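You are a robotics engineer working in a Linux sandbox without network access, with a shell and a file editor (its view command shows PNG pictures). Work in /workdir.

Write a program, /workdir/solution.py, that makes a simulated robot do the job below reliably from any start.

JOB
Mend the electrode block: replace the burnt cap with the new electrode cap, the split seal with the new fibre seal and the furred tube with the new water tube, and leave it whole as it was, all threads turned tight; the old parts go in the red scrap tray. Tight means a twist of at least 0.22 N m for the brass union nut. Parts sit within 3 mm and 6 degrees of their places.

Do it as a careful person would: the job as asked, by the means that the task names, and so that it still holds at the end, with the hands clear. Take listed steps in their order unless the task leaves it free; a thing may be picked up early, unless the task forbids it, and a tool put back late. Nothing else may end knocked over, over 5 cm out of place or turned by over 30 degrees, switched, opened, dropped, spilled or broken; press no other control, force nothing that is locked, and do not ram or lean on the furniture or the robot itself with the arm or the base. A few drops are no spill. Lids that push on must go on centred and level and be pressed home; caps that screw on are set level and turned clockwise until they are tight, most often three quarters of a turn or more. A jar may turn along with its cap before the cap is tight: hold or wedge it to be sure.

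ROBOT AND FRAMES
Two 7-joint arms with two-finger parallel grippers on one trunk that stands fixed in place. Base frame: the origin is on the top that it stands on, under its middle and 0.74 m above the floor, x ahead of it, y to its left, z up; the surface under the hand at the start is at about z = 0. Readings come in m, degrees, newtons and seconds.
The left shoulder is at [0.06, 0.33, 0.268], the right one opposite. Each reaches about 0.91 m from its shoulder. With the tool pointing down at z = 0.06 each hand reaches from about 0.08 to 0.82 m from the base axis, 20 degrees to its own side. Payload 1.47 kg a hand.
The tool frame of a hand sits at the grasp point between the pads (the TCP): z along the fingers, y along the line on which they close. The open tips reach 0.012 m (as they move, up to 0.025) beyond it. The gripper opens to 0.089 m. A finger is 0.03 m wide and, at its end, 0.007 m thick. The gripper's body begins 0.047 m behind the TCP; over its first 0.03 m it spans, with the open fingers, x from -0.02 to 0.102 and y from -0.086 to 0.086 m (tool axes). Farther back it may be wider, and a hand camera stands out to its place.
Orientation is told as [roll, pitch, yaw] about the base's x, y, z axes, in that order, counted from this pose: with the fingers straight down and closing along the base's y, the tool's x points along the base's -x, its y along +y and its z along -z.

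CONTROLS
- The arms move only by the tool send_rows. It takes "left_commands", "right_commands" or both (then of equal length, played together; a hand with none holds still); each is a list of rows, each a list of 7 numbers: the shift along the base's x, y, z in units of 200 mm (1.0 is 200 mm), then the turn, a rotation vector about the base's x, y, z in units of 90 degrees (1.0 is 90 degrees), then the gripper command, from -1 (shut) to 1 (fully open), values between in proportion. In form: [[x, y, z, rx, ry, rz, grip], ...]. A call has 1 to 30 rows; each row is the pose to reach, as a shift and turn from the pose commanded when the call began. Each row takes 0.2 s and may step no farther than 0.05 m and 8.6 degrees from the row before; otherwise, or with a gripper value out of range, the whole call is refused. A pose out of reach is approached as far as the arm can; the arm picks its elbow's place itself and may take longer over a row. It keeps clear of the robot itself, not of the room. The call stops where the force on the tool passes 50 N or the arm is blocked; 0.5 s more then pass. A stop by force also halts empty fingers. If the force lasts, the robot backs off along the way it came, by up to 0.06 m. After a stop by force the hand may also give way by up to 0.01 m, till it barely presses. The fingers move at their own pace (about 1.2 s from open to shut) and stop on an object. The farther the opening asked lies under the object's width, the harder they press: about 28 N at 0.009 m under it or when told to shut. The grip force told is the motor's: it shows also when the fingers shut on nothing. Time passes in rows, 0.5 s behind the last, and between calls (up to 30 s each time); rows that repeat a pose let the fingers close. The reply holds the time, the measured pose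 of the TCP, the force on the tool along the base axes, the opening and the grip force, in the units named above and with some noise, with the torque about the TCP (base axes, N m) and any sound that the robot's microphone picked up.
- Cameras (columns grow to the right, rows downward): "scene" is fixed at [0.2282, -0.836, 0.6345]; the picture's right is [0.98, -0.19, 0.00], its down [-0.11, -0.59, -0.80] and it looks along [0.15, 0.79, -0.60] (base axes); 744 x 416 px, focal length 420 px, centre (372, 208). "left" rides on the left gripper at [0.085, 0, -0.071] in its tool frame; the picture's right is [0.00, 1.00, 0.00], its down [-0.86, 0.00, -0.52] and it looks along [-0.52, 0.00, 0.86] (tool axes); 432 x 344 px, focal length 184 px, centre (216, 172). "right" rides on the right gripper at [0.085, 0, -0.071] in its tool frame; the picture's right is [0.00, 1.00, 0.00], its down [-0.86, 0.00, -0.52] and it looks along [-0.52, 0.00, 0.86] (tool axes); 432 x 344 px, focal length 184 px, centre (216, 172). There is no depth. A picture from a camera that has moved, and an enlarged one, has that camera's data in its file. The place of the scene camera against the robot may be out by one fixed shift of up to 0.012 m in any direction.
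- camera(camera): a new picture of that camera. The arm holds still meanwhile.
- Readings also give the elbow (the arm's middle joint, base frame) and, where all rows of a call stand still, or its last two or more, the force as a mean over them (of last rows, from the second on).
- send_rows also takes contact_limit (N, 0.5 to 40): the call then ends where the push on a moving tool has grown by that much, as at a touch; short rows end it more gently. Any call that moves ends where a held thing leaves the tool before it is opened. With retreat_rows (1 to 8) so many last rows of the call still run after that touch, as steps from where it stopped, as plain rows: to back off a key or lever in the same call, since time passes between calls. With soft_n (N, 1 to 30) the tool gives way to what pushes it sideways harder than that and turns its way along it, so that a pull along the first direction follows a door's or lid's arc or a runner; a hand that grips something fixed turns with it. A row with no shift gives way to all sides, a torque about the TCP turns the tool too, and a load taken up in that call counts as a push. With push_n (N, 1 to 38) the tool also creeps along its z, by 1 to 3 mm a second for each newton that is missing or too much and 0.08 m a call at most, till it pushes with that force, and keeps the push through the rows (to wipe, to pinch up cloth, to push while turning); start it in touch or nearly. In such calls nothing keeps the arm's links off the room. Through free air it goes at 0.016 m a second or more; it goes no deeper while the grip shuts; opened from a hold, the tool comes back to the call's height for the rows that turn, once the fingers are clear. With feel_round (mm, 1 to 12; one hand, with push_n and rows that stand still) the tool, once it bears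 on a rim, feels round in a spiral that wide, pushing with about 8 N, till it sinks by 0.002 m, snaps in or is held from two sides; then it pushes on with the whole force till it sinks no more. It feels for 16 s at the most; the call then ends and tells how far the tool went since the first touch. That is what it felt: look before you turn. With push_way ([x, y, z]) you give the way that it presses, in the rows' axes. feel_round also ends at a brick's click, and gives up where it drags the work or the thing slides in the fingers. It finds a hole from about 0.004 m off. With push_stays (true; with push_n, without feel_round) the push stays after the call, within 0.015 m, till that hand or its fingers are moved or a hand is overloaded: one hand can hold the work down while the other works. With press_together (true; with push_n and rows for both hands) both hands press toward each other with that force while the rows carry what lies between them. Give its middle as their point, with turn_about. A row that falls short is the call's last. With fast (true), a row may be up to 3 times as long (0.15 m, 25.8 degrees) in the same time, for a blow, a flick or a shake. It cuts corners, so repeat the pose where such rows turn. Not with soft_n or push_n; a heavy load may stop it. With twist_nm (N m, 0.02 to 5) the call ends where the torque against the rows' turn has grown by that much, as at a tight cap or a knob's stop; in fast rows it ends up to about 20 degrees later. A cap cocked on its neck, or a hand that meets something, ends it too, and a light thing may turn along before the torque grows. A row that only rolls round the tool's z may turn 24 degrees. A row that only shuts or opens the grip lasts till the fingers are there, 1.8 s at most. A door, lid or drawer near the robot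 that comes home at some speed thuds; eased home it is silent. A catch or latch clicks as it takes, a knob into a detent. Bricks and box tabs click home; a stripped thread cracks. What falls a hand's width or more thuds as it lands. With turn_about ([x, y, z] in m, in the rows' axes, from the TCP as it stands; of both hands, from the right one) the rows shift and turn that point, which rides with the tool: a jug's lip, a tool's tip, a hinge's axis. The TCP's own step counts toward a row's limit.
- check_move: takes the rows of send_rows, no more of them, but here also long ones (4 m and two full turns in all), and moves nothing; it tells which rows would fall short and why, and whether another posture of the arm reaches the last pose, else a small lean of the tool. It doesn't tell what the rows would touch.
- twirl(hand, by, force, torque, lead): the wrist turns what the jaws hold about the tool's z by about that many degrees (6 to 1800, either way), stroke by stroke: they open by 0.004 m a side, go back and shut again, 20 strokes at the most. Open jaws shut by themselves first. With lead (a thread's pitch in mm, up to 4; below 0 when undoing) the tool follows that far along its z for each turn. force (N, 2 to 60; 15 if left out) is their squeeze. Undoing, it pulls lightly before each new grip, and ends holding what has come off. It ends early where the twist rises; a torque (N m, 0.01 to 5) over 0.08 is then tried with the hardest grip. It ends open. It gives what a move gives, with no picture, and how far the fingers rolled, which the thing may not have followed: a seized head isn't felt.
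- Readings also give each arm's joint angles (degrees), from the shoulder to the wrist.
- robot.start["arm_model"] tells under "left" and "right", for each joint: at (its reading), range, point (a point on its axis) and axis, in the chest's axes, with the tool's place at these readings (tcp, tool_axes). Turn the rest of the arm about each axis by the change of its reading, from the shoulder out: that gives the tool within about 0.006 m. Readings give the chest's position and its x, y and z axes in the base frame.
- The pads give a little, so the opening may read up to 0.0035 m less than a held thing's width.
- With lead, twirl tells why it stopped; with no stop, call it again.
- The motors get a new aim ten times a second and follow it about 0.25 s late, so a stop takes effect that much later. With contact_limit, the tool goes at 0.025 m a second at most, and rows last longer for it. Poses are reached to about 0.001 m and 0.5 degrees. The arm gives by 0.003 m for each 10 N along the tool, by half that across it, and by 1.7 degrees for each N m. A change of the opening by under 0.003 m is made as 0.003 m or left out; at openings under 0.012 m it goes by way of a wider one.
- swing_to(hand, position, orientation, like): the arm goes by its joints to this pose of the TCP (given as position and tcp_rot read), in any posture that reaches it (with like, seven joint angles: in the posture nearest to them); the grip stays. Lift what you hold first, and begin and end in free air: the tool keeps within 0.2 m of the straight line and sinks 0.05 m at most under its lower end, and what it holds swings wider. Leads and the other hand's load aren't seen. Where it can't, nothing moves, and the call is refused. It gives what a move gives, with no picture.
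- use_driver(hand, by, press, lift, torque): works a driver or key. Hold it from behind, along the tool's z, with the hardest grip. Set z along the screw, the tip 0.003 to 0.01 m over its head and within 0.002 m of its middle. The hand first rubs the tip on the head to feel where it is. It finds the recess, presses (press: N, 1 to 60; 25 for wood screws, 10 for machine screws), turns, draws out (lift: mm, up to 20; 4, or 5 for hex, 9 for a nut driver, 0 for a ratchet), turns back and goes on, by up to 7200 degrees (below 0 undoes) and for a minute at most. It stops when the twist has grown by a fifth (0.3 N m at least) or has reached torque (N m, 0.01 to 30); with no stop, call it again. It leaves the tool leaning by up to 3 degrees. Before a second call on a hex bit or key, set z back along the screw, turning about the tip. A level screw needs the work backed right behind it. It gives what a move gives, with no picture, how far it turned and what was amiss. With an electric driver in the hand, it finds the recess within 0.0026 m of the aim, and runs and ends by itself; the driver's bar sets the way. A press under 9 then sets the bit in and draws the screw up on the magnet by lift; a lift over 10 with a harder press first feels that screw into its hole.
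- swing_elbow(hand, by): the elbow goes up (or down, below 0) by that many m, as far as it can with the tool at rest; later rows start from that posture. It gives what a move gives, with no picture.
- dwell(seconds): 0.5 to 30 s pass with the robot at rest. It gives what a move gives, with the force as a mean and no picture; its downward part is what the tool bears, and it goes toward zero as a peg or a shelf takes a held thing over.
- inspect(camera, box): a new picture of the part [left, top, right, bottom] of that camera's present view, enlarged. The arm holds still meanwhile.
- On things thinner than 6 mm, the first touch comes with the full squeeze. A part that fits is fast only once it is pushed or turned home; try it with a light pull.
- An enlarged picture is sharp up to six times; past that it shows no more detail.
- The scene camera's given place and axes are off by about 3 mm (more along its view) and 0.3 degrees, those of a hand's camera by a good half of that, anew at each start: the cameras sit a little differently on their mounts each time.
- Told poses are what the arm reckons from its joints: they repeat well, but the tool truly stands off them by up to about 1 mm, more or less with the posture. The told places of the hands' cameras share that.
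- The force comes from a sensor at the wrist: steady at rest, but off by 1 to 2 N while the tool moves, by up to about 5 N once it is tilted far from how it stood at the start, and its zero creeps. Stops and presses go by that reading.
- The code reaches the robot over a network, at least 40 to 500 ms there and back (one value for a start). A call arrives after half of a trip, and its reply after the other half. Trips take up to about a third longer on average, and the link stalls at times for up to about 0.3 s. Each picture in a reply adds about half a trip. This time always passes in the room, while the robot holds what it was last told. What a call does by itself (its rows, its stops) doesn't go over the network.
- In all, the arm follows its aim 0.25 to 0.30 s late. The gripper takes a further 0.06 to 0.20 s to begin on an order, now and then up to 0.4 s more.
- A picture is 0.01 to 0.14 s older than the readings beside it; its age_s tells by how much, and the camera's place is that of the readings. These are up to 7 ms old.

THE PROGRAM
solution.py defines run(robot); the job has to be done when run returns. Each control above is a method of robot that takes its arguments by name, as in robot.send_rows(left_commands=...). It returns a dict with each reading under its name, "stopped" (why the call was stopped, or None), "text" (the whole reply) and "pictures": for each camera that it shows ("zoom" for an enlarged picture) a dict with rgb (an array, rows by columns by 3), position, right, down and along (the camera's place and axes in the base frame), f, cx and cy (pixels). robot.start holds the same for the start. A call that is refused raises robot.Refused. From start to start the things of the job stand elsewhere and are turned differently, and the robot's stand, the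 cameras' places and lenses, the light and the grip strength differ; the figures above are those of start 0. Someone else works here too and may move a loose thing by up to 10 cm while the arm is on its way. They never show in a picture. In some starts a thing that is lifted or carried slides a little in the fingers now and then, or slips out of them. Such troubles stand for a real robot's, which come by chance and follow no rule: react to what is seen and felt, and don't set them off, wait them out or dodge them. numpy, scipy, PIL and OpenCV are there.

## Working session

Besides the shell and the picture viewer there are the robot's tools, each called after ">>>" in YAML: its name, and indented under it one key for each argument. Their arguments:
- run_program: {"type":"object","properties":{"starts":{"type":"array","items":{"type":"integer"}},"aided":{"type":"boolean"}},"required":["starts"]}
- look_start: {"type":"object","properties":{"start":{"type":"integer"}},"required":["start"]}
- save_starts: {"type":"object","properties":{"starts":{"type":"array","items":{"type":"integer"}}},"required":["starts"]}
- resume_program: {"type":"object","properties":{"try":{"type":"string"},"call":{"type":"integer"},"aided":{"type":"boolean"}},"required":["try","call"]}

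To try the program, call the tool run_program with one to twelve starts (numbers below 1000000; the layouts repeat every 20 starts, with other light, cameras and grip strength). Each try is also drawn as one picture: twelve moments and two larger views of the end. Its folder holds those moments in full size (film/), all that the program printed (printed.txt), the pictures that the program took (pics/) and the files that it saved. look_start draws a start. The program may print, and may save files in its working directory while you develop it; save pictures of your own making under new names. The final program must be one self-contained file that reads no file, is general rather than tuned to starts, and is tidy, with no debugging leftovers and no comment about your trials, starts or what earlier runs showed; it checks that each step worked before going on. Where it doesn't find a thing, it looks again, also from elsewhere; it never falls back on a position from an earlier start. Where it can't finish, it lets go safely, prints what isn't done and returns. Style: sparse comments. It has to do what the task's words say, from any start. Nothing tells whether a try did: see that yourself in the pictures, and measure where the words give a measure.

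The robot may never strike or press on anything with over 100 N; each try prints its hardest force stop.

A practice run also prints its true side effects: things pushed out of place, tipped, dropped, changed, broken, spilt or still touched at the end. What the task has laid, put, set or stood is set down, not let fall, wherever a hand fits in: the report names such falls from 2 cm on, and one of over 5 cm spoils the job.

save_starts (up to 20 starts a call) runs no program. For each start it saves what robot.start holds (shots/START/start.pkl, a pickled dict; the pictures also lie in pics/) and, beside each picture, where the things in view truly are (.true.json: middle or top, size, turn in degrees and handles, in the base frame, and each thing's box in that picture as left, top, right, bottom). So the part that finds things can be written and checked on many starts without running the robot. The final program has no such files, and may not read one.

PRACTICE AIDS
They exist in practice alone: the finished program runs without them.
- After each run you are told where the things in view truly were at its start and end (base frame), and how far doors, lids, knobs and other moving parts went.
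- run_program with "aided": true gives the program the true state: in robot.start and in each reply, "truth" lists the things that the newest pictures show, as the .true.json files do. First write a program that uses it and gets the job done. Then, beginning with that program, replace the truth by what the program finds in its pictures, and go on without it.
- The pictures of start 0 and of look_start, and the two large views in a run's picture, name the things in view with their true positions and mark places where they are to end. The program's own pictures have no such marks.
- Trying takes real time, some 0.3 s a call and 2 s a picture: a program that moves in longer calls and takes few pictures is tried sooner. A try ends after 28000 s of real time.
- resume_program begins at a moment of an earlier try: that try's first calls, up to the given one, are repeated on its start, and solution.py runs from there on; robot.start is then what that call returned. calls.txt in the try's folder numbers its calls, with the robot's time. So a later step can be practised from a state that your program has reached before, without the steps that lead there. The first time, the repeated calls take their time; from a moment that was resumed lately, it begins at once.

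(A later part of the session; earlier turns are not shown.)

>>> run_program:
  starts: [0,3,7,11,13,16]
  aided: true

```text
start 0: the program ran to its end; ended at 1082 s after 595 calls; force stops 0; side effects: none; picture: runs/069_start0/film.png
truly, at the start (base frame, m): electrode shank middle [0.35, 0.005, 0.081], turned -90.0 degrees; fibre seal middle [0.266, 0.318, 0.028], turned -116.0 degrees; electrode shank middle [0.35, -0.065, 0.081], turned -90.0 degrees; water tube middle [0.35, 0.211, 0.032], turned -116.0 degrees; electrode shank middle [0.35, -0.135, 0.081], turned -90.0 degrees; electrode shank middle [0.35, -0.205, 0.081], turned -90.0 degrees; brass union nut middle [0.35, 0.005, 0.065], turned -90.0 degrees; electrode cap middle [0.211, 0.051, 0.011], turned -7.0 degrees; brass union nut middle [0.35, -0.065, 0.065], turned -90.0 degrees; electrode cap middle [0.35, -0.065, 0.117], turned -90.0 degrees; brass union nut middle [0.35, -0.135, 0.065], turned -90.0 degrees; electrode cap middle [0.35, -0.135, 0.117], turned -90.0 degrees; brass union nut middle [0.35, -0.205, 0.065], turned -90.0 degrees; electrode cap middle [0.35, -0.205, 0.117], turned -90.0 degrees; burnt cap middle [0.35, 0.005, 0.117], turned -90.0 degrees; scrap tray top [0.257, -0.368, 0.004], turned -117.0 degrees
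truly, at the end (base frame, m): electrode shank middle [0.35, 0.005, 0.081], turned -90.0 degrees; electrode shank middle [0.35, -0.135, 0.081], turned -169.0 degrees; electrode shank middle [0.35, -0.205, 0.081], turned -90.0 degrees; brass union nut middle [0.35, 0.005, 0.065], turned -90.0 degrees; electrode cap middle [0.35, 0.005, 0.117], turned 60.0 degrees; brass union nut middle [0.35, -0.065, 0.065], turned 178.0 degrees; electrode cap middle [0.35, -0.135, 0.117], turned -169.0 degrees; brass union nut middle [0.35, -0.205, 0.065], turned -90.0 degrees; electrode cap middle [0.35, -0.205, 0.117], turned -90.0 degrees
[113s c68 p21] SLIP new cap [278.4   21.51 152.67] 0.0 23.0
Trying again: own drop of the new cap.
[146s c84 p28] NOTE take new cap [213. -16.   9.] [ 0.97 -0.2  -0.11] [-11.   0.   0.]
[179s c102 p31] NOTE take new cap [186.  61.   9.] [ 0.91  0.4  -0.11] [24. 45.  0.]
[347s c187 p44] NOTE lowered split seal True [0.57 0.2  2.58]
[425s c235 p54] SLIP nut [273.63 -66.09 151.97] 0.0 22.9
Trying again: own drop of the nut.
[604s c321 p65] SLIP shank [377.15 129.99  65.19] 0.0 21.1
Trying again: own drop of the shank.
[622s c331 p70] NOTE take shank [355. 161.  30.] [-0.88  0.47 -0.1 ] [150.   0.   0.]
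[658s c347 p73] NOTE take shank [223.  85.  11.] [ 0.83  0.55 -0.07] [33. 45.  0.]
[722s c384 p77] SLIP furred tube [ 350.59 -133.75  111.73] 0.0 23.1
Trying again: own drop of the furred tube.
[780s c419 p85] SLIP tube [381.23 130.86 152.  ] 0.0 22.6
Trying again: own drop of the tube.
[828s c446 p98] NOTE take tube [456.  26.   3.] [-0.77  0.63 -0.  ] [128.   0.   0.]
[860s c464 p101] NOTE take tube [223.  85.   2.] [ 0.67  0.74 -0.01] [48. 45.  0.]
[959s c519 p109] SLIP shank [377.04 131.89  88.91] 0.0 23.0
Trying again: own drop of the shank.
The block is mended.

start 3: the program ran to its end; ended at 1442 s after 786 calls; force stops 0; side effects: none; picture: runs/069_start3/film.png
truly, at the start (base frame, m): electrode shank middle [0.4, 0.105, 0.081], turned -90.0 degrees; fibre seal middle [0.244, 0.36, 0.028], turned -66.0 degrees; electrode shank middle [0.4, 0.035, 0.081], turned -90.0 degrees; water tube middle [0.38, 0.355, 0.032], turned -66.0 degrees; electrode shank middle [0.4, -0.035, 0.081], turned -90.0 degrees; electrode shank middle [0.4, -0.105, 0.081], turned -90.0 degrees; brass union nut middle [0.4, 0.105, 0.065], turned -90.0 degrees; electrode cap middle [0.308, -0.044, 0.011], turned 98.0 degrees; brass union nut middle [0.4, 0.035, 0.065], turned -90.0 degrees; electrode cap middle [0.4, 0.035, 0.117], turned -90.0 degrees; brass union nut middle [0.4, -0.035, 0.065], turned -90.0 degrees; electrode cap middle [0.4, -0.035, 0.117], turned -90.0 degrees; brass union nut middle [0.4, -0.105, 0.065], turned -90.0 degrees; electrode cap middle [0.4, -0.105, 0.117], turned -90.0 degrees; burnt cap middle [0.4, 0.105, 0.117], turned -90.0 degrees; scrap tray top [0.28, -0.272, 0.004], turned -104.0 degrees
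truly, at the end (base frame, m): electrode shank middle [0.4, 0.105, 0.081], turned -90.0 degrees; electrode shank middle [0.4, 0.035, 0.081], turned -82.0 degrees; fibre seal middle [0.4, -0.035, 0.064], turned -93.0 degrees; electrode shank middle [0.4, -0.035, 0.081], turned -10.0 degrees; electrode shank middle [0.4, -0.105, 0.081], turned -90.0 degrees; brass union nut middle [0.4, 0.105, 0.065], turned -90.0 degrees; electrode cap middle [0.4, 0.105, 0.117], turned -179.0 degrees; brass union nut middle [0.4, 0.035, 0.065], turned 133.0 degrees; electrode cap middle [0.4, 0.035, 0.117], turned -82.0 degrees; brass union nut middle [0.4, -0.035, 0.065], turned 2.0 degrees; electrode cap middle [0.4, -0.035, 0.117], turned -11.0 degrees; brass union nut middle [0.4, -0.105, 0.065], turned -90.0 degrees; electrode cap middle [0.4, -0.105, 0.117], turned -90.0 degrees; burnt cap middle [0.303, -0.242, 0.015], turned -133.0 degrees; split seal middle [0.29, -0.295, 0.006], turned 87.0 degrees; furred tube middle [0.261, -0.257, 0.008], turned -115.0 degrees
[59s c33 p10] SLIP burnt cap [405.77  82.87 154.41] 0.0 22.8
Trying again: own drop of the burnt cap.
[133s c82 p23] SLIP new cap [398.66 103.82 152.8 ] 0.0 22.8
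Trying again: own drop of the new cap.
[156s c93 p28] NOTE take new cap [415. 131.  55.] [-0.99 -0.01  0.1 ] [31.  0.  0.]
Trying again: the new cap was not between the fingers.
[222s c129 p39] NOTE take new cap [ 124. -190.    9.] [ 0.39  0.9  -0.18] [-110.  -16.    0.]
[270s c152 p42] NOTE take new cap [163. -73.   9.] [-0.91 -0.39 -0.12] [24.  0.  0.]
[302s c168 p45] NOTE take new cap [198.  -0.   9.] [ 0.8   0.59 -0.12] [36. 45.  0.]
[429s c230 p54] SLIP shank [463.62 270.59 151.48] 0.0 22.4
Trying again: the shank slipped.
[511s c276 p64] SLIP split seal [ 349.98 -230.02  190.37] 0.0 22.9
Trying again: own drop of the split seal.
[776s c422 p89] SLIP nut [333.99 -40.08 152.6 ] 0.0 20.1
Trying again: the nut slipped.
[806s c437 p96] NOTE take nut [271. -38.  11.] [ 0.  0. -1.] [-0.  0.  0.]
[837s c452 p99] NOTE take nut [198. -72.  11.] [ 0.  0. -1.] [15. 45. -0.]
[878s c468 p102] NOTE take nut [232.  81.  18.] [ 0.63  0.77 -0.01] [51. 45.  0.]
[929s c496 p104] SLIP shank [419.1   -3.7  153.34] 0.0 21.3
Trying again: own drop of the shank.
[960s c514 p108] SLIP shank [401.7  -32.8  150.87] 0.0 22.8
Trying again: the shank slipped.
[1008s c545 p113] SLIP furred tube [ 374.75 -179.87  155.17] 0.0 22.5
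Trying again: own drop of the furred tube.
[1072s c579 p127] NOTE take furred tube [ 291. -106.    3.] [-0.32  0.95  0.  ] [-71.   0.   0.]
[1116s c604 p130] SLIP tube [407.53 309.37 152.26] 0.0 22.5
Trying again: own drop of the tube.
[1172s c636 p138] SLIP shank [419.08  -2.73 151.97] 0.0 20.9
Trying again: own drop of the shank.
[1212s c652 p145] NOTE take shank [568.  24.  12.] [ 0.99 -0.1  -0.1 ] [-6.  0.  0.]
[1252s c669 p148] NOTE take shank [280.  84.  12.] [-0.53 -0.84 -0.1 ] [-122.   45.    0.]
[1316s c703 p151] SLIP nut [185.69  53.03 150.86] 0.0 21.5
Trying again: own drop of the nut.
The block is mended.

start 7: the program ran to its end; ended at 714 s after 388 calls; force stops 0; side effects: none; picture: runs/069_start7/film.png
truly, at the start (base frame, m): electrode shank middle [0.4, 0.005, 0.081], turned -90.0 degrees; fibre seal middle [0.233, 0.302, 0.028], turned -107.0 degrees; electrode shank middle [0.4, -0.065, 0.081], turned -90.0 degrees; water tube middle [0.332, 0.209, 0.032], turned -107.0 degrees; electrode shank middle [0.4, -0.135, 0.081], turned -90.0 degrees; electrode shank middle [0.4, -0.205, 0.081], turned -90.0 degrees; brass union nut middle [0.4, 0.005, 0.065], turned -90.0 degrees; electrode cap middle [0.502, -0.174, 0.011], turned -145.0 degrees; brass union nut middle [0.4, -0.065, 0.065], turned -90.0 degrees; electrode cap middle [0.4, -0.065, 0.117], turned -90.0 degrees; brass union nut middle [0.4, -0.135, 0.065], turned -90.0 degrees; electrode cap middle [0.4, -0.135, 0.117], turned -90.0 degrees; brass union nut middle [0.4, -0.205, 0.065], turned -90.0 degrees; electrode cap middle [0.4, -0.205, 0.117], turned -90.0 degrees; burnt cap middle [0.4, 0.005, 0.117], turned -90.0 degrees; scrap tray top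 [0.23, -0.37, 0.004], turned -89.0 degrees
truly, at the end (base frame, m): electrode shank middle [0.4, 0.005, 0.081], turned -90.0 degrees; fibre seal middle [0.233, 0.302, 0.028], turned -107.0 degrees; electrode shank middle [0.4, -0.065, 0.081], turned -90.0 degrees; water tube middle [0.332, 0.209, 0.032], turned -107.0 degrees; electrode shank middle [0.4, -0.135, 0.081], turned -90.0 degrees; electrode shank middle [0.4, -0.205, 0.081], turned -90.0 degrees; brass union nut middle [0.4, 0.005, 0.065], turned -90.0 degrees; electrode cap middle [0.4, 0.005, 0.117], turned 116.0 degrees; brass union nut middle [0.056, -0.001, 0.011], turned -93.0 degrees; electrode cap middle [0.4, -0.065, 0.117], turned -90.0 degrees; brass union nut middle [0.4, -0.135, 0.065], turned -90.0 degrees; electrode cap middle [0.4, -0.135, 0.117], turned -90.0 degrees; brass union nut middle [0.4, -0.205, 0.065], turned -90.0 degrees; electrode cap middle [0.4, -0.205, 0.117], turned -90.0 degrees; split seal middle [0.4, -0.065, 0.064], turned -90.0 degrees; red scrap tray middle [0.23, -0.37, 0.018], turned -89.0 degrees
Trying again: the new cap was not between the fingers.
[156s c90 p29] SLIP new cap [ 485.48 -217.41  107.76] 0.0 22.8
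Trying again: own drop of the new cap.
[251s c141 p38] SLIP nut [319.2  -65.54 152.  ] 0.0 15.6
Trying again: own drop of the nut.
Stopped: the nut was not found.
Not done: the split seal is not replaced.
Not done: the furred tube is not replaced.
Not done: socket 2 is not closed and tight.

start 11: the program ran to its end; ended at 1571 s after 777 calls; force stops 0; side effects: none; picture: runs/069_start11/film.png
truly, at the start (base frame, m): electrode shank middle [0.35, 0.055, 0.081], turned -90.0 degrees; fibre seal middle [0.303, 0.298, 0.028], turned -94.0 degrees; electrode shank middle [0.35, -0.015, 0.081], turned -90.0 degrees; water tube middle [0.42, 0.229, 0.032], turned -94.0 degrees; electrode shank middle [0.35, -0.085, 0.081], turned -90.0 degrees; electrode shank middle [0.35, -0.155, 0.081], turned -90.0 degrees; brass union nut middle [0.35, 0.055, 0.065], turned -90.0 degrees; electrode cap middle [0.116, -0.01, 0.011], turned 61.0 degrees; brass union nut middle [0.35, -0.015, 0.065], turned -90.0 degrees; electrode cap middle [0.35, -0.015, 0.117], turned -90.0 degrees; brass union nut middle [0.35, -0.085, 0.065], turned -90.0 degrees; electrode cap middle [0.35, -0.085, 0.117], turned -90.0 degrees; brass union nut middle [0.35, -0.155, 0.065], turned -90.0 degrees; electrode cap middle [0.35, -0.155, 0.117], turned -90.0 degrees; burnt cap middle [0.35, 0.055, 0.117], turned -90.0 degrees; scrap tray top [0.217, -0.249, 0.004], turned -66.0 degrees
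truly, at the end (base frame, m): electrode shank middle [0.35, 0.055, 0.081], turned -90.0 degrees; electrode shank middle [0.351, -0.015, 0.081], turned -121.0 degrees; electrode shank middle [0.35, -0.085, 0.081], turned 93.0 degrees; electrode shank middle [0.35, -0.155, 0.081], turned -90.0 degrees; brass union nut middle [0.35, 0.055, 0.065], turned -90.0 degrees; electrode cap middle [0.35, 0.055, 0.118], turned 38.0 degrees; brass union nut middle [0.35, -0.015, 0.065], turned 139.0 degrees; electrode cap middle [0.351, -0.015, 0.117], turned -121.0 degrees; brass union nut middle [0.35, -0.085, 0.065], turned -49.0 degrees; electrode cap middle [0.35, -0.085, 0.117], turned 93.0 degrees; brass union nut middle [0.35, -0.155, 0.065], turned -90.0 degrees; electrode cap middle [0.35, -0.155, 0.117], turned -90.0 degrees; burnt cap middle [0.219, -0.212, 0.015], turned 149.0 degrees; split seal middle [0.249, -0.277, 0.006], turned 125.0 degrees; scrap tray top [0.219, -0.254, 0.004], turned -67.0 degrees
[232s c116 p28] SLIP shank [349.25 -16.66 152.  ] 0.0 21.3
Trying again: own drop of the shank.
[286s c147 p33] SLIP split seal [ 270.22 -218.08  194.04] 0.0243 0.1
Trying again: the split seal slipped.
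[319s c163 p38] NOTE rake split seal [ 304.21 -241.06    2.  ] [0.91 0.42 0.  ] [20.28 -5.44  0.  ] 0.006 [ 312.7 -243.1    3.7] [-0.7 -0.4  3.9] False
[327s c167 p38] NOTE rake split seal [ 304.21 -241.06    2.  ] [0.91 0.42 0.  ] [20.28 -5.44  0.  ] 0.011999999999999999 [ 319.7 -244.8    3.4] [-0.5  0.7  3.1] False
[333s c171 p38] NOTE rake split seal [ 304.21 -241.06    2.  ] [0.91 0.42 0.  ] [20.28 -5.44  0.  ] 0.0030000000000000027 [ 309.3 -242.8    3.4] [0.4 0.2 1. ] False
Trying again: the split seal lay too close to a wall.
[413s c214 p47] SLIP seal [303.19 296.94 153.88] 0.0 22.3
Trying again: own drop of the seal.
[484s c255 p55] SLIP nut [311.32 -19.97 151.95] 0.0 22.7
Trying again: own drop of the nut.
[682s c348 p68] SLIP nut [222.76 -84.07 100.3 ] 0.0 22.2
Trying again: own drop of the nut.
[735s c372 p76] NOTE short [  64.4 -190.8  116.1] [  64.66 -211.36   95.91] [ 136.6 -115.4  -50.   181.1  -52.1  113.7   67.8]
[748s c377 p76] NOTE short [  70.3 -187.8  121.2] [  68.8  -213.32   95.77] [ 128.5 -115.8  -49.9  181.   -50.3  111.    13.4]
[921s c464 p105] NOTE short [ 208.1 -180.8  213.5] [ 207.85 -206.4   220.  ] [  73.    12.6    0.9  103.7    0.    63.9 -128.5]
[1011s c507 p123] NOTE take nut [  67. -207.   11.] [ 0.  0. -1.] [-65. -20.   0.]
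[1059s c528 p126] NOTE take nut [174. -83.  10.] [ 0.  0. -1.] [45. 45.  0.]
[1080s c534 p126] SLIP nut [373.36 342.81 174.71] 0.0 20.4
Trying again: the nut slipped.
[1110s c549 p133] NOTE take nut [351. 289.  28.] [ 0.  0. -1.] [147. -24.   0.]
[1145s c564 p136] NOTE take nut [330. 444.  10.] [ 0.  0. -1.] [105.  45.   0.]
[1182s c579 p139] NOTE take nut [270. 509.  18.] [-0.83  0.55 -0.  ] [146.  45.   0.]
[1351s c670 p154] SLIP shank [476.85 163.89 110.92] 0.0 21.2
Trying again: the shank slipped.
[1376s c681 p159] NOTE take shank [437. 163.  31.] [-0.99  0.07 -0.08] [-4.  0.  0.]
[1414s c698 p162] NOTE take shank [211. 109.  12.] [ 0.83  0.54 -0.09] [33. 45.  0.]
The block is mended.

start 13: the program ran to its end; ended at 1039 s after 490 calls; force stops 0; side effects: none; picture: runs/069_start13/film.png
truly, at the start (base frame, m): electrode shank middle [0.4, 0.005, 0.081], turned -90.0 degrees; fibre seal middle [0.279, 0.287, 0.028], turned -90.0 degrees; electrode shank middle [0.4, -0.065, 0.081], turned -90.0 degrees; water tube middle [0.401, 0.228, 0.032], turned -90.0 degrees; electrode shank middle [0.4, -0.135, 0.081], turned -90.0 degrees; electrode shank middle [0.4, -0.205, 0.081], turned -90.0 degrees; brass union nut middle [0.4, 0.005, 0.065], turned -90.0 degrees; electrode cap middle [0.537, 0.002, 0.011], turned 177.0 degrees; brass union nut middle [0.4, -0.065, 0.065], turned -90.0 degrees; electrode cap middle [0.4, -0.065, 0.117], turned -90.0 degrees; brass union nut middle [0.4, -0.135, 0.065], turned -90.0 degrees; electrode cap middle [0.4, -0.135, 0.117], turned -90.0 degrees; brass union nut middle [0.4, -0.205, 0.065], turned -90.0 degrees; electrode cap middle [0.4, -0.205, 0.117], turned -90.0 degrees; burnt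 cap middle [0.4, 0.005, 0.117], turned -90.0 degrees; scrap tray top [0.299, -0.401, 0.004], turned -119.0 degrees
truly, at the end (base frame, m): electrode shank middle [0.4, 0.005, 0.081], turned -90.0 degrees; electrode shank middle [0.4, -0.065, 0.081], turned -99.0 degrees; water tube middle [0.4, -0.135, 0.056], turned -102.0 degrees; fibre seal middle [0.4, -0.135, 0.064], turned -93.0 degrees; electrode shank middle [0.4, -0.135, 0.081], turned -161.0 degrees; electrode shank middle [0.4, -0.205, 0.081], turned -90.0 degrees; brass union nut middle [0.4, 0.005, 0.065], turned -90.0 degrees; electrode cap middle [0.4, 0.005, 0.117], turned -53.0 degrees; brass union nut middle [0.4, -0.065, 0.065], turned 140.0 degrees; electrode cap middle [0.4, -0.065, 0.117], turned -99.0 degrees; brass union nut middle [0.4, -0.135, 0.065], turned 143.0 degrees; electrode cap middle [0.4, -0.135, 0.117], turned -161.0 degrees; brass union nut middle [0.4, -0.205, 0.065], turned -90.0 degrees; electrode cap middle [0.4, -0.205, 0.117], turned -90.0 degrees; burnt cap middle [0.329, -0.378, 0.015], turned -145.0 degrees; split seal middle [0.303, -0.426, 0.006], turned -111.0 degrees
[137s c69 p21] SLIP new cap [535.66   3.83 107.56] 0.0 22.7
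Trying again: own drop of the new cap.
[178s c87 p29] NOTE take new cap [487.  66.   9.] [-0.97  0.18 -0.15] [-12.   0.   0.]
[216s c104 p32] NOTE take new cap [259.  61.   8.] [ 0.79  0.6  -0.11] [37. 45.  0.]
[778s c367 p72] SLIP shank [432.91 -66.23 152.58] 0.0 21.0
Trying again: own drop of the shank.
[820s c383 p79] NOTE take shank [509. -91.  12.] [ 0.82 -0.57 -0.08] [-23.   0.   0.]
[865s c403 p82] NOTE take shank [232.  13.  11.] [ 0.73  0.68 -0.04] [43. 45. -0.]
The block is mended.

start 16: the program ran to its end; ended at 1634 s after 805 calls; force stops 0; side effects: worn board was pushed out of place; block burnt was dropped, not set down; picture: runs/069_start16/film.png
truly, at the start (base frame, m): electrode shank middle [0.4, -0.095, 0.081], turned -90.0 degrees; fibre seal middle [0.218, 0.211, 0.028], turned -110.0 degrees; electrode shank middle [0.4, -0.165, 0.081], turned -90.0 degrees; water tube middle [0.313, 0.113, 0.032], turned -110.0 degrees; electrode shank middle [0.4, -0.235, 0.081], turned -90.0 degrees; electrode shank middle [0.4, -0.305, 0.081], turned -90.0 degrees; brass union nut middle [0.4, -0.095, 0.065], turned -90.0 degrees; electrode cap middle [0.49, -0.064, 0.011], turned 92.0 degrees; brass union nut middle [0.4, -0.165, 0.065], turned -90.0 degrees; electrode cap middle [0.4, -0.165, 0.117], turned -90.0 degrees; brass union nut middle [0.4, -0.235, 0.065], turned -90.0 degrees; electrode cap middle [0.4, -0.235, 0.117], turned -90.0 degrees; brass union nut middle [0.4, -0.305, 0.065], turned -90.0 degrees; electrode cap middle [0.4, -0.305, 0.117], turned -90.0 degrees; burnt cap middle [0.4, -0.095, 0.117], turned -90.0 degrees; scrap tray top [0.226, -0.43, 0.004], turned -124.0 degrees
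truly, at the end (base frame, m): electrode shank middle [0.4, -0.095, 0.081], turned -90.0 degrees; electrode shank middle [0.4, -0.165, 0.081], turned -97.0 degrees; water tube middle [0.4, -0.235, 0.056], turned -77.0 degrees; electrode shank middle [0.4, -0.235, 0.081], turned -88.0 degrees; electrode shank middle [0.4, -0.305, 0.081], turned -90.0 degrees; brass union nut middle [0.4, -0.095, 0.065], turned -91.0 degrees; electrode cap middle [0.4, -0.095, 0.117], turned 117.0 degrees; brass union nut middle [0.4, -0.165, 0.065], turned 147.0 degrees; electrode cap middle [0.4, -0.165, 0.117], turned -97.0 degrees; brass union nut middle [0.4, -0.235, 0.065], turned 152.0 degrees; electrode cap middle [0.4, -0.235, 0.117], turned -88.0 degrees; brass union nut middle [0.4, -0.305, 0.065], turned -90.0 degrees; electrode cap middle [0.4, -0.305, 0.117], turned -90.0 degrees; burnt cap middle [0.489, -0.534, 0.01], turned 107.0 degrees; split seal middle [0.215, -0.469, 0.006], turned -55.0 degrees; furred tube middle [0.251, -0.41, 0.03], turned -106.0 degrees
39] NOTE rake burnt cap [ 486.82 -486.77    8.85] [ 0.34 -0.94  0.  ] [  5.44 -20.28   0.  ] 0.023704719052184183 [ 493.  -509.7   19.2] [-1.   0.6  3. ] False
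Trying again: the fingers met something at the burnt cap.
[471s c209 p42] NOTE take burnt cap [ 488. -503.    9.] [-0.96 -0.26 -0.1 ] [38.  0.  0.]
[493s c217 p42] NOTE rake burnt cap [ 487.97 -502.5     8.69] [ 0.34 -0.94  0.  ] [  5.44 -20.28   0.  ] 0.006 [ 489.4 -507.9   19.4] [0.4 1.1 2.7] False
[500s c221 p42] NOTE rake burnt cap [ 487.97 -502.5     8.69] [ 0.34 -0.94  0.  ] [  5.44 -20.28   0.  ] 0.011999999999999999 [ 490.6 -513.8   19.4] [-0.5  1.   3.2] False
[511s c225 p42] NOTE rake burnt cap [ 487.97 -502.5     8.69] [ 0.34 -0.94  0.  ] [  5.44 -20.28   0.  ] 0.023888046575239203 [ 493.8 -525.2   19.5] [-0.3  1.7  3.3] False
Trying again: the fingers met something at the burnt cap.
[525s c232 p45] NOTE take burnt cap [ 488. -517.    9.] [-0.94 -0.31 -0.11] [-4.  0.  0.]
[548s c240 p45] NOTE rake burnt cap [ 487.7  -517.03    8.73] [ 0.34 -0.94  0.  ] [  7.18 -19.73   0.  ] 0.006 [ 491.2 -522.1   19.7] [0.6 1.1 3.5] False
[556s c244 p45] NOTE rake burnt cap [ 487.7  -517.03    8.73] [ 0.34 -0.94  0.  ] [  7.18 -19.73   0.  ] 0.011999999999999999 [ 492.3 -528.2   19.7] [0.8 0.  2.1] False
[566s c248 p45] NOTE rake burnt cap [ 487.7  -517.03    8.73] [ 0.34 -0.94  0.  ] [  7.18 -19.73   0.  ] 0.02385195357291266 [ 495.8 -539.7   19.5] [0.  0.7 2.9] False
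[628s c284 p56] SLIP new cap [490.14 -63.47  86.54] 0.0 22.5
Trying again: own drop of the new cap.
[776s c359 p68] SLIP split seal [ 352.99 -374.18  178.48] 0.0 23.2
Trying again: own drop of the split seal.
[888s c417 p85] SLIP seal [378.91 -65.03 153.92] 0.0 21.3
Trying again: own drop of the seal.
[983s c470 p98] SLIP nut [ 282.37 -167.39   85.95] 0.0 23.0
Trying again: own drop of the nut.
[1158s c555 p108] SLIP shank [389.13 -92.67 151.85] 0.0 21.4
Trying again: own drop of the shank.
[1234s c591 p121] NOTE take shank [ 254. -235.   12.] [ 0.81  0.58 -0.07] [-144.   -2.    0.]
[1284s c611 p124] NOTE take shank [ 222. -107.   12.] [-0.98 -0.16 -0.1 ] [10.  0.  0.]
[1320s c627 p127] NOTE take shank [151. -71.  12.] [ 0.95 -0.31 -0.09] [-18.  45.   0.]
[1395s c665 p131] SLIP furred tube [ 331.39 -402.06  154.79] 0.0 22.2
Trying again: own drop of the furred tube.
[1459s c701 p139] SLIP tube [313.74 114.02 152.55] 0.0 22.2
Trying again: own drop of the tube.
The block is mended.
Not done: the burnt cap is not set down in the scrap tray.
```

```bash
cd /workdir; grep -E "SLIP|take|recognise" runs/069_start16/log.txt | cut -c1-150 | head -24;  grep -E "genexpr" runs/069_start16/moves.txt | sed 's/j \[[^]]*\]//; s/send<[a-z<>_]*//; s/stopped in row \([0-9]*\).*/STOP \1/' | cut -c1-190 | sed -n '3,24p'; ls runs/069_start16/0[12]*.pkl | xargs -n1 basename | tr '\n' ' '
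```

```text
[71s c37 p10] SLIP burnt cap [ 329.23 -406.69  183.2 ] 0.0 22.2
[82s c45 p14] recognise burnt cap [ 329.18 -406.77   10.  ] None
[94s c51 p17] recognise burnt cap [ 431.8  -355.29   22.  ] None
[106s c59 p20] recognise burnt cap [ 486.65 -414.36   10.  ] (array([ 497.5 , -413.52,   11.08]), array([-0.98, -0.12, -0.15]), np.float64(0.845093977
[119s c62 p21] NOTE take burnt cap [ 487. -415.    9.] [-0.98 -0.13 -0.15] [9. 0. 0.]
[130s c68 p23] recognise burnt cap [ 486.56 -415.11   10.  ] (array([ 497.21, -413.71,    9.64]), array([-0.98, -0.12, -0.12]), np.float64(0.832173591
[143s c71 p24] NOTE take burnt cap [ 487. -415.    8.] [-0.98 -0.13 -0.12] [9. 0. 0.]
[191s c92 p26] recognise burnt cap [ 487.14 -415.14   10.  ] (array([ 497.99, -429.1 ,   10.7 ]), array([-0.99, -0.07, -0.13]), np.float64(0.871768712
[198s c94 p27] NOTE take burnt cap [ 487. -430.    9.] [-0.99 -0.08 -0.13] [7. 0. 0.]
[246s c115 p29] recognise burnt cap [ 487.45 -429.7    10.  ] (array([ 497.55, -442.43,   10.66]), array([-0.98, -0.09, -0.15]), np.float64(0.85441367
[254s c117 p30] NOTE take burnt cap [ 487. -444.    9.] [-0.98 -0.11 -0.15] [25.  0.  0.]
[301s c138 p32] recognise burnt cap [ 486.6  -443.63   10.  ] (array([ 497.23, -457.09,   10.3 ]), array([-0.98, -0.13, -0.13]), np.float64(0.85988075
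[308s c140 p33] NOTE take burnt cap [ 487. -458.    9.] [-0.98 -0.15 -0.13] [28.  0.  0.]
[355s c161 p35] recognise burnt cap [ 486.72 -458.26   10.  ] (array([ 496.53, -471.13,   10.35]), array([-0.98, -0.17, -0.11]), np.float64(0.84168838
[363s c163 p36] NOTE take burnt cap [ 486. -473.    9.] [-0.97 -0.19 -0.11] [1. 0. 0.]
[410s c184 p38] recognise burnt cap [ 485.97 -473.12   10.  ] (array([ 497.31, -485.09,   10.81]), array([-0.97, -0.19, -0.16]), np.float64(0.83941326
[417s c186 p39] NOTE take burnt cap [ 487. -487.    9.] [-0.96 -0.22 -0.16] [40.  0.  0.]
[464s c207 p41] recognise burnt cap [ 486.82 -486.77   10.  ] (array([ 497.57, -500.39,   10.04]), array([-0.96, -0.26, -0.1 ]), np.float64(0.82548248
[471s c209 p42] NOTE take burnt cap [ 488. -503.    9.] [-0.96 -0.26 -0.1 ] [38.  0.  0.]
[517s c230 p44] recognise burnt cap [ 487.97 -502.5    10.  ] (array([ 497.51, -513.91,   10.07]), array([-0.94, -0.31, -0.11]), np.float64(0.82107856
[525s c232 p45] NOTE take burnt cap [ 488. -517.    9.] [-0.94 -0.31 -0.11] [-4.  0.  0.]
[596s c269 p53] recognise new cap [ 438.94 -274.64   22.  ] None
[604s c273 p55] recognise new cap [489.18 -62.    10.  ] (array([490.8 , -63.55,   0.46]), array([-0.04, -0.01,  1.  ]), np.float64(0.9021832952329091
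[628s c284 p56] SLIP new cap [490.14 -63.47  86.54] 0.0 22.5
010_confirm.pkl 011_catch.pkl 012_examine.pkl 013_both_sides.pkl 014_both_sides.pkl 015_leads.pkl 016_both_sides.pkl 017_both_sides.pkl 018_view_from.pkl 019_both_sides.pkl 020_both_sides.pkl 021_confirm.pkl 022_both_sides.pkl 023_both_sides.pkl 024_confirm.pkl 025_both_sides.pkl 026_both_sides.pkl 027_confirm.pkl 028_both_sides.pkl 029_both_sides.pkl 
```

```bash
cd /workdir && wc -l src/*.py && ls runs | tail -8 && diff -rq src keep/src_v11
```

```text
   148 src/aided_job.py
    91 src/dev_base.py
    48 src/dev_hook.py
     9 src/dev_resume.py
   338 src/p1_arm.py
   244 src/p2_fit.py
    27 src/p2_shapes.py
   317 src/p3_find.py
   438 src/p4_work.py
   254 src/p5_job.py
  1914 total
067_start5
068_start18
069_start0
069_start11
069_start13
069_start16
069_start3
069_start7
```

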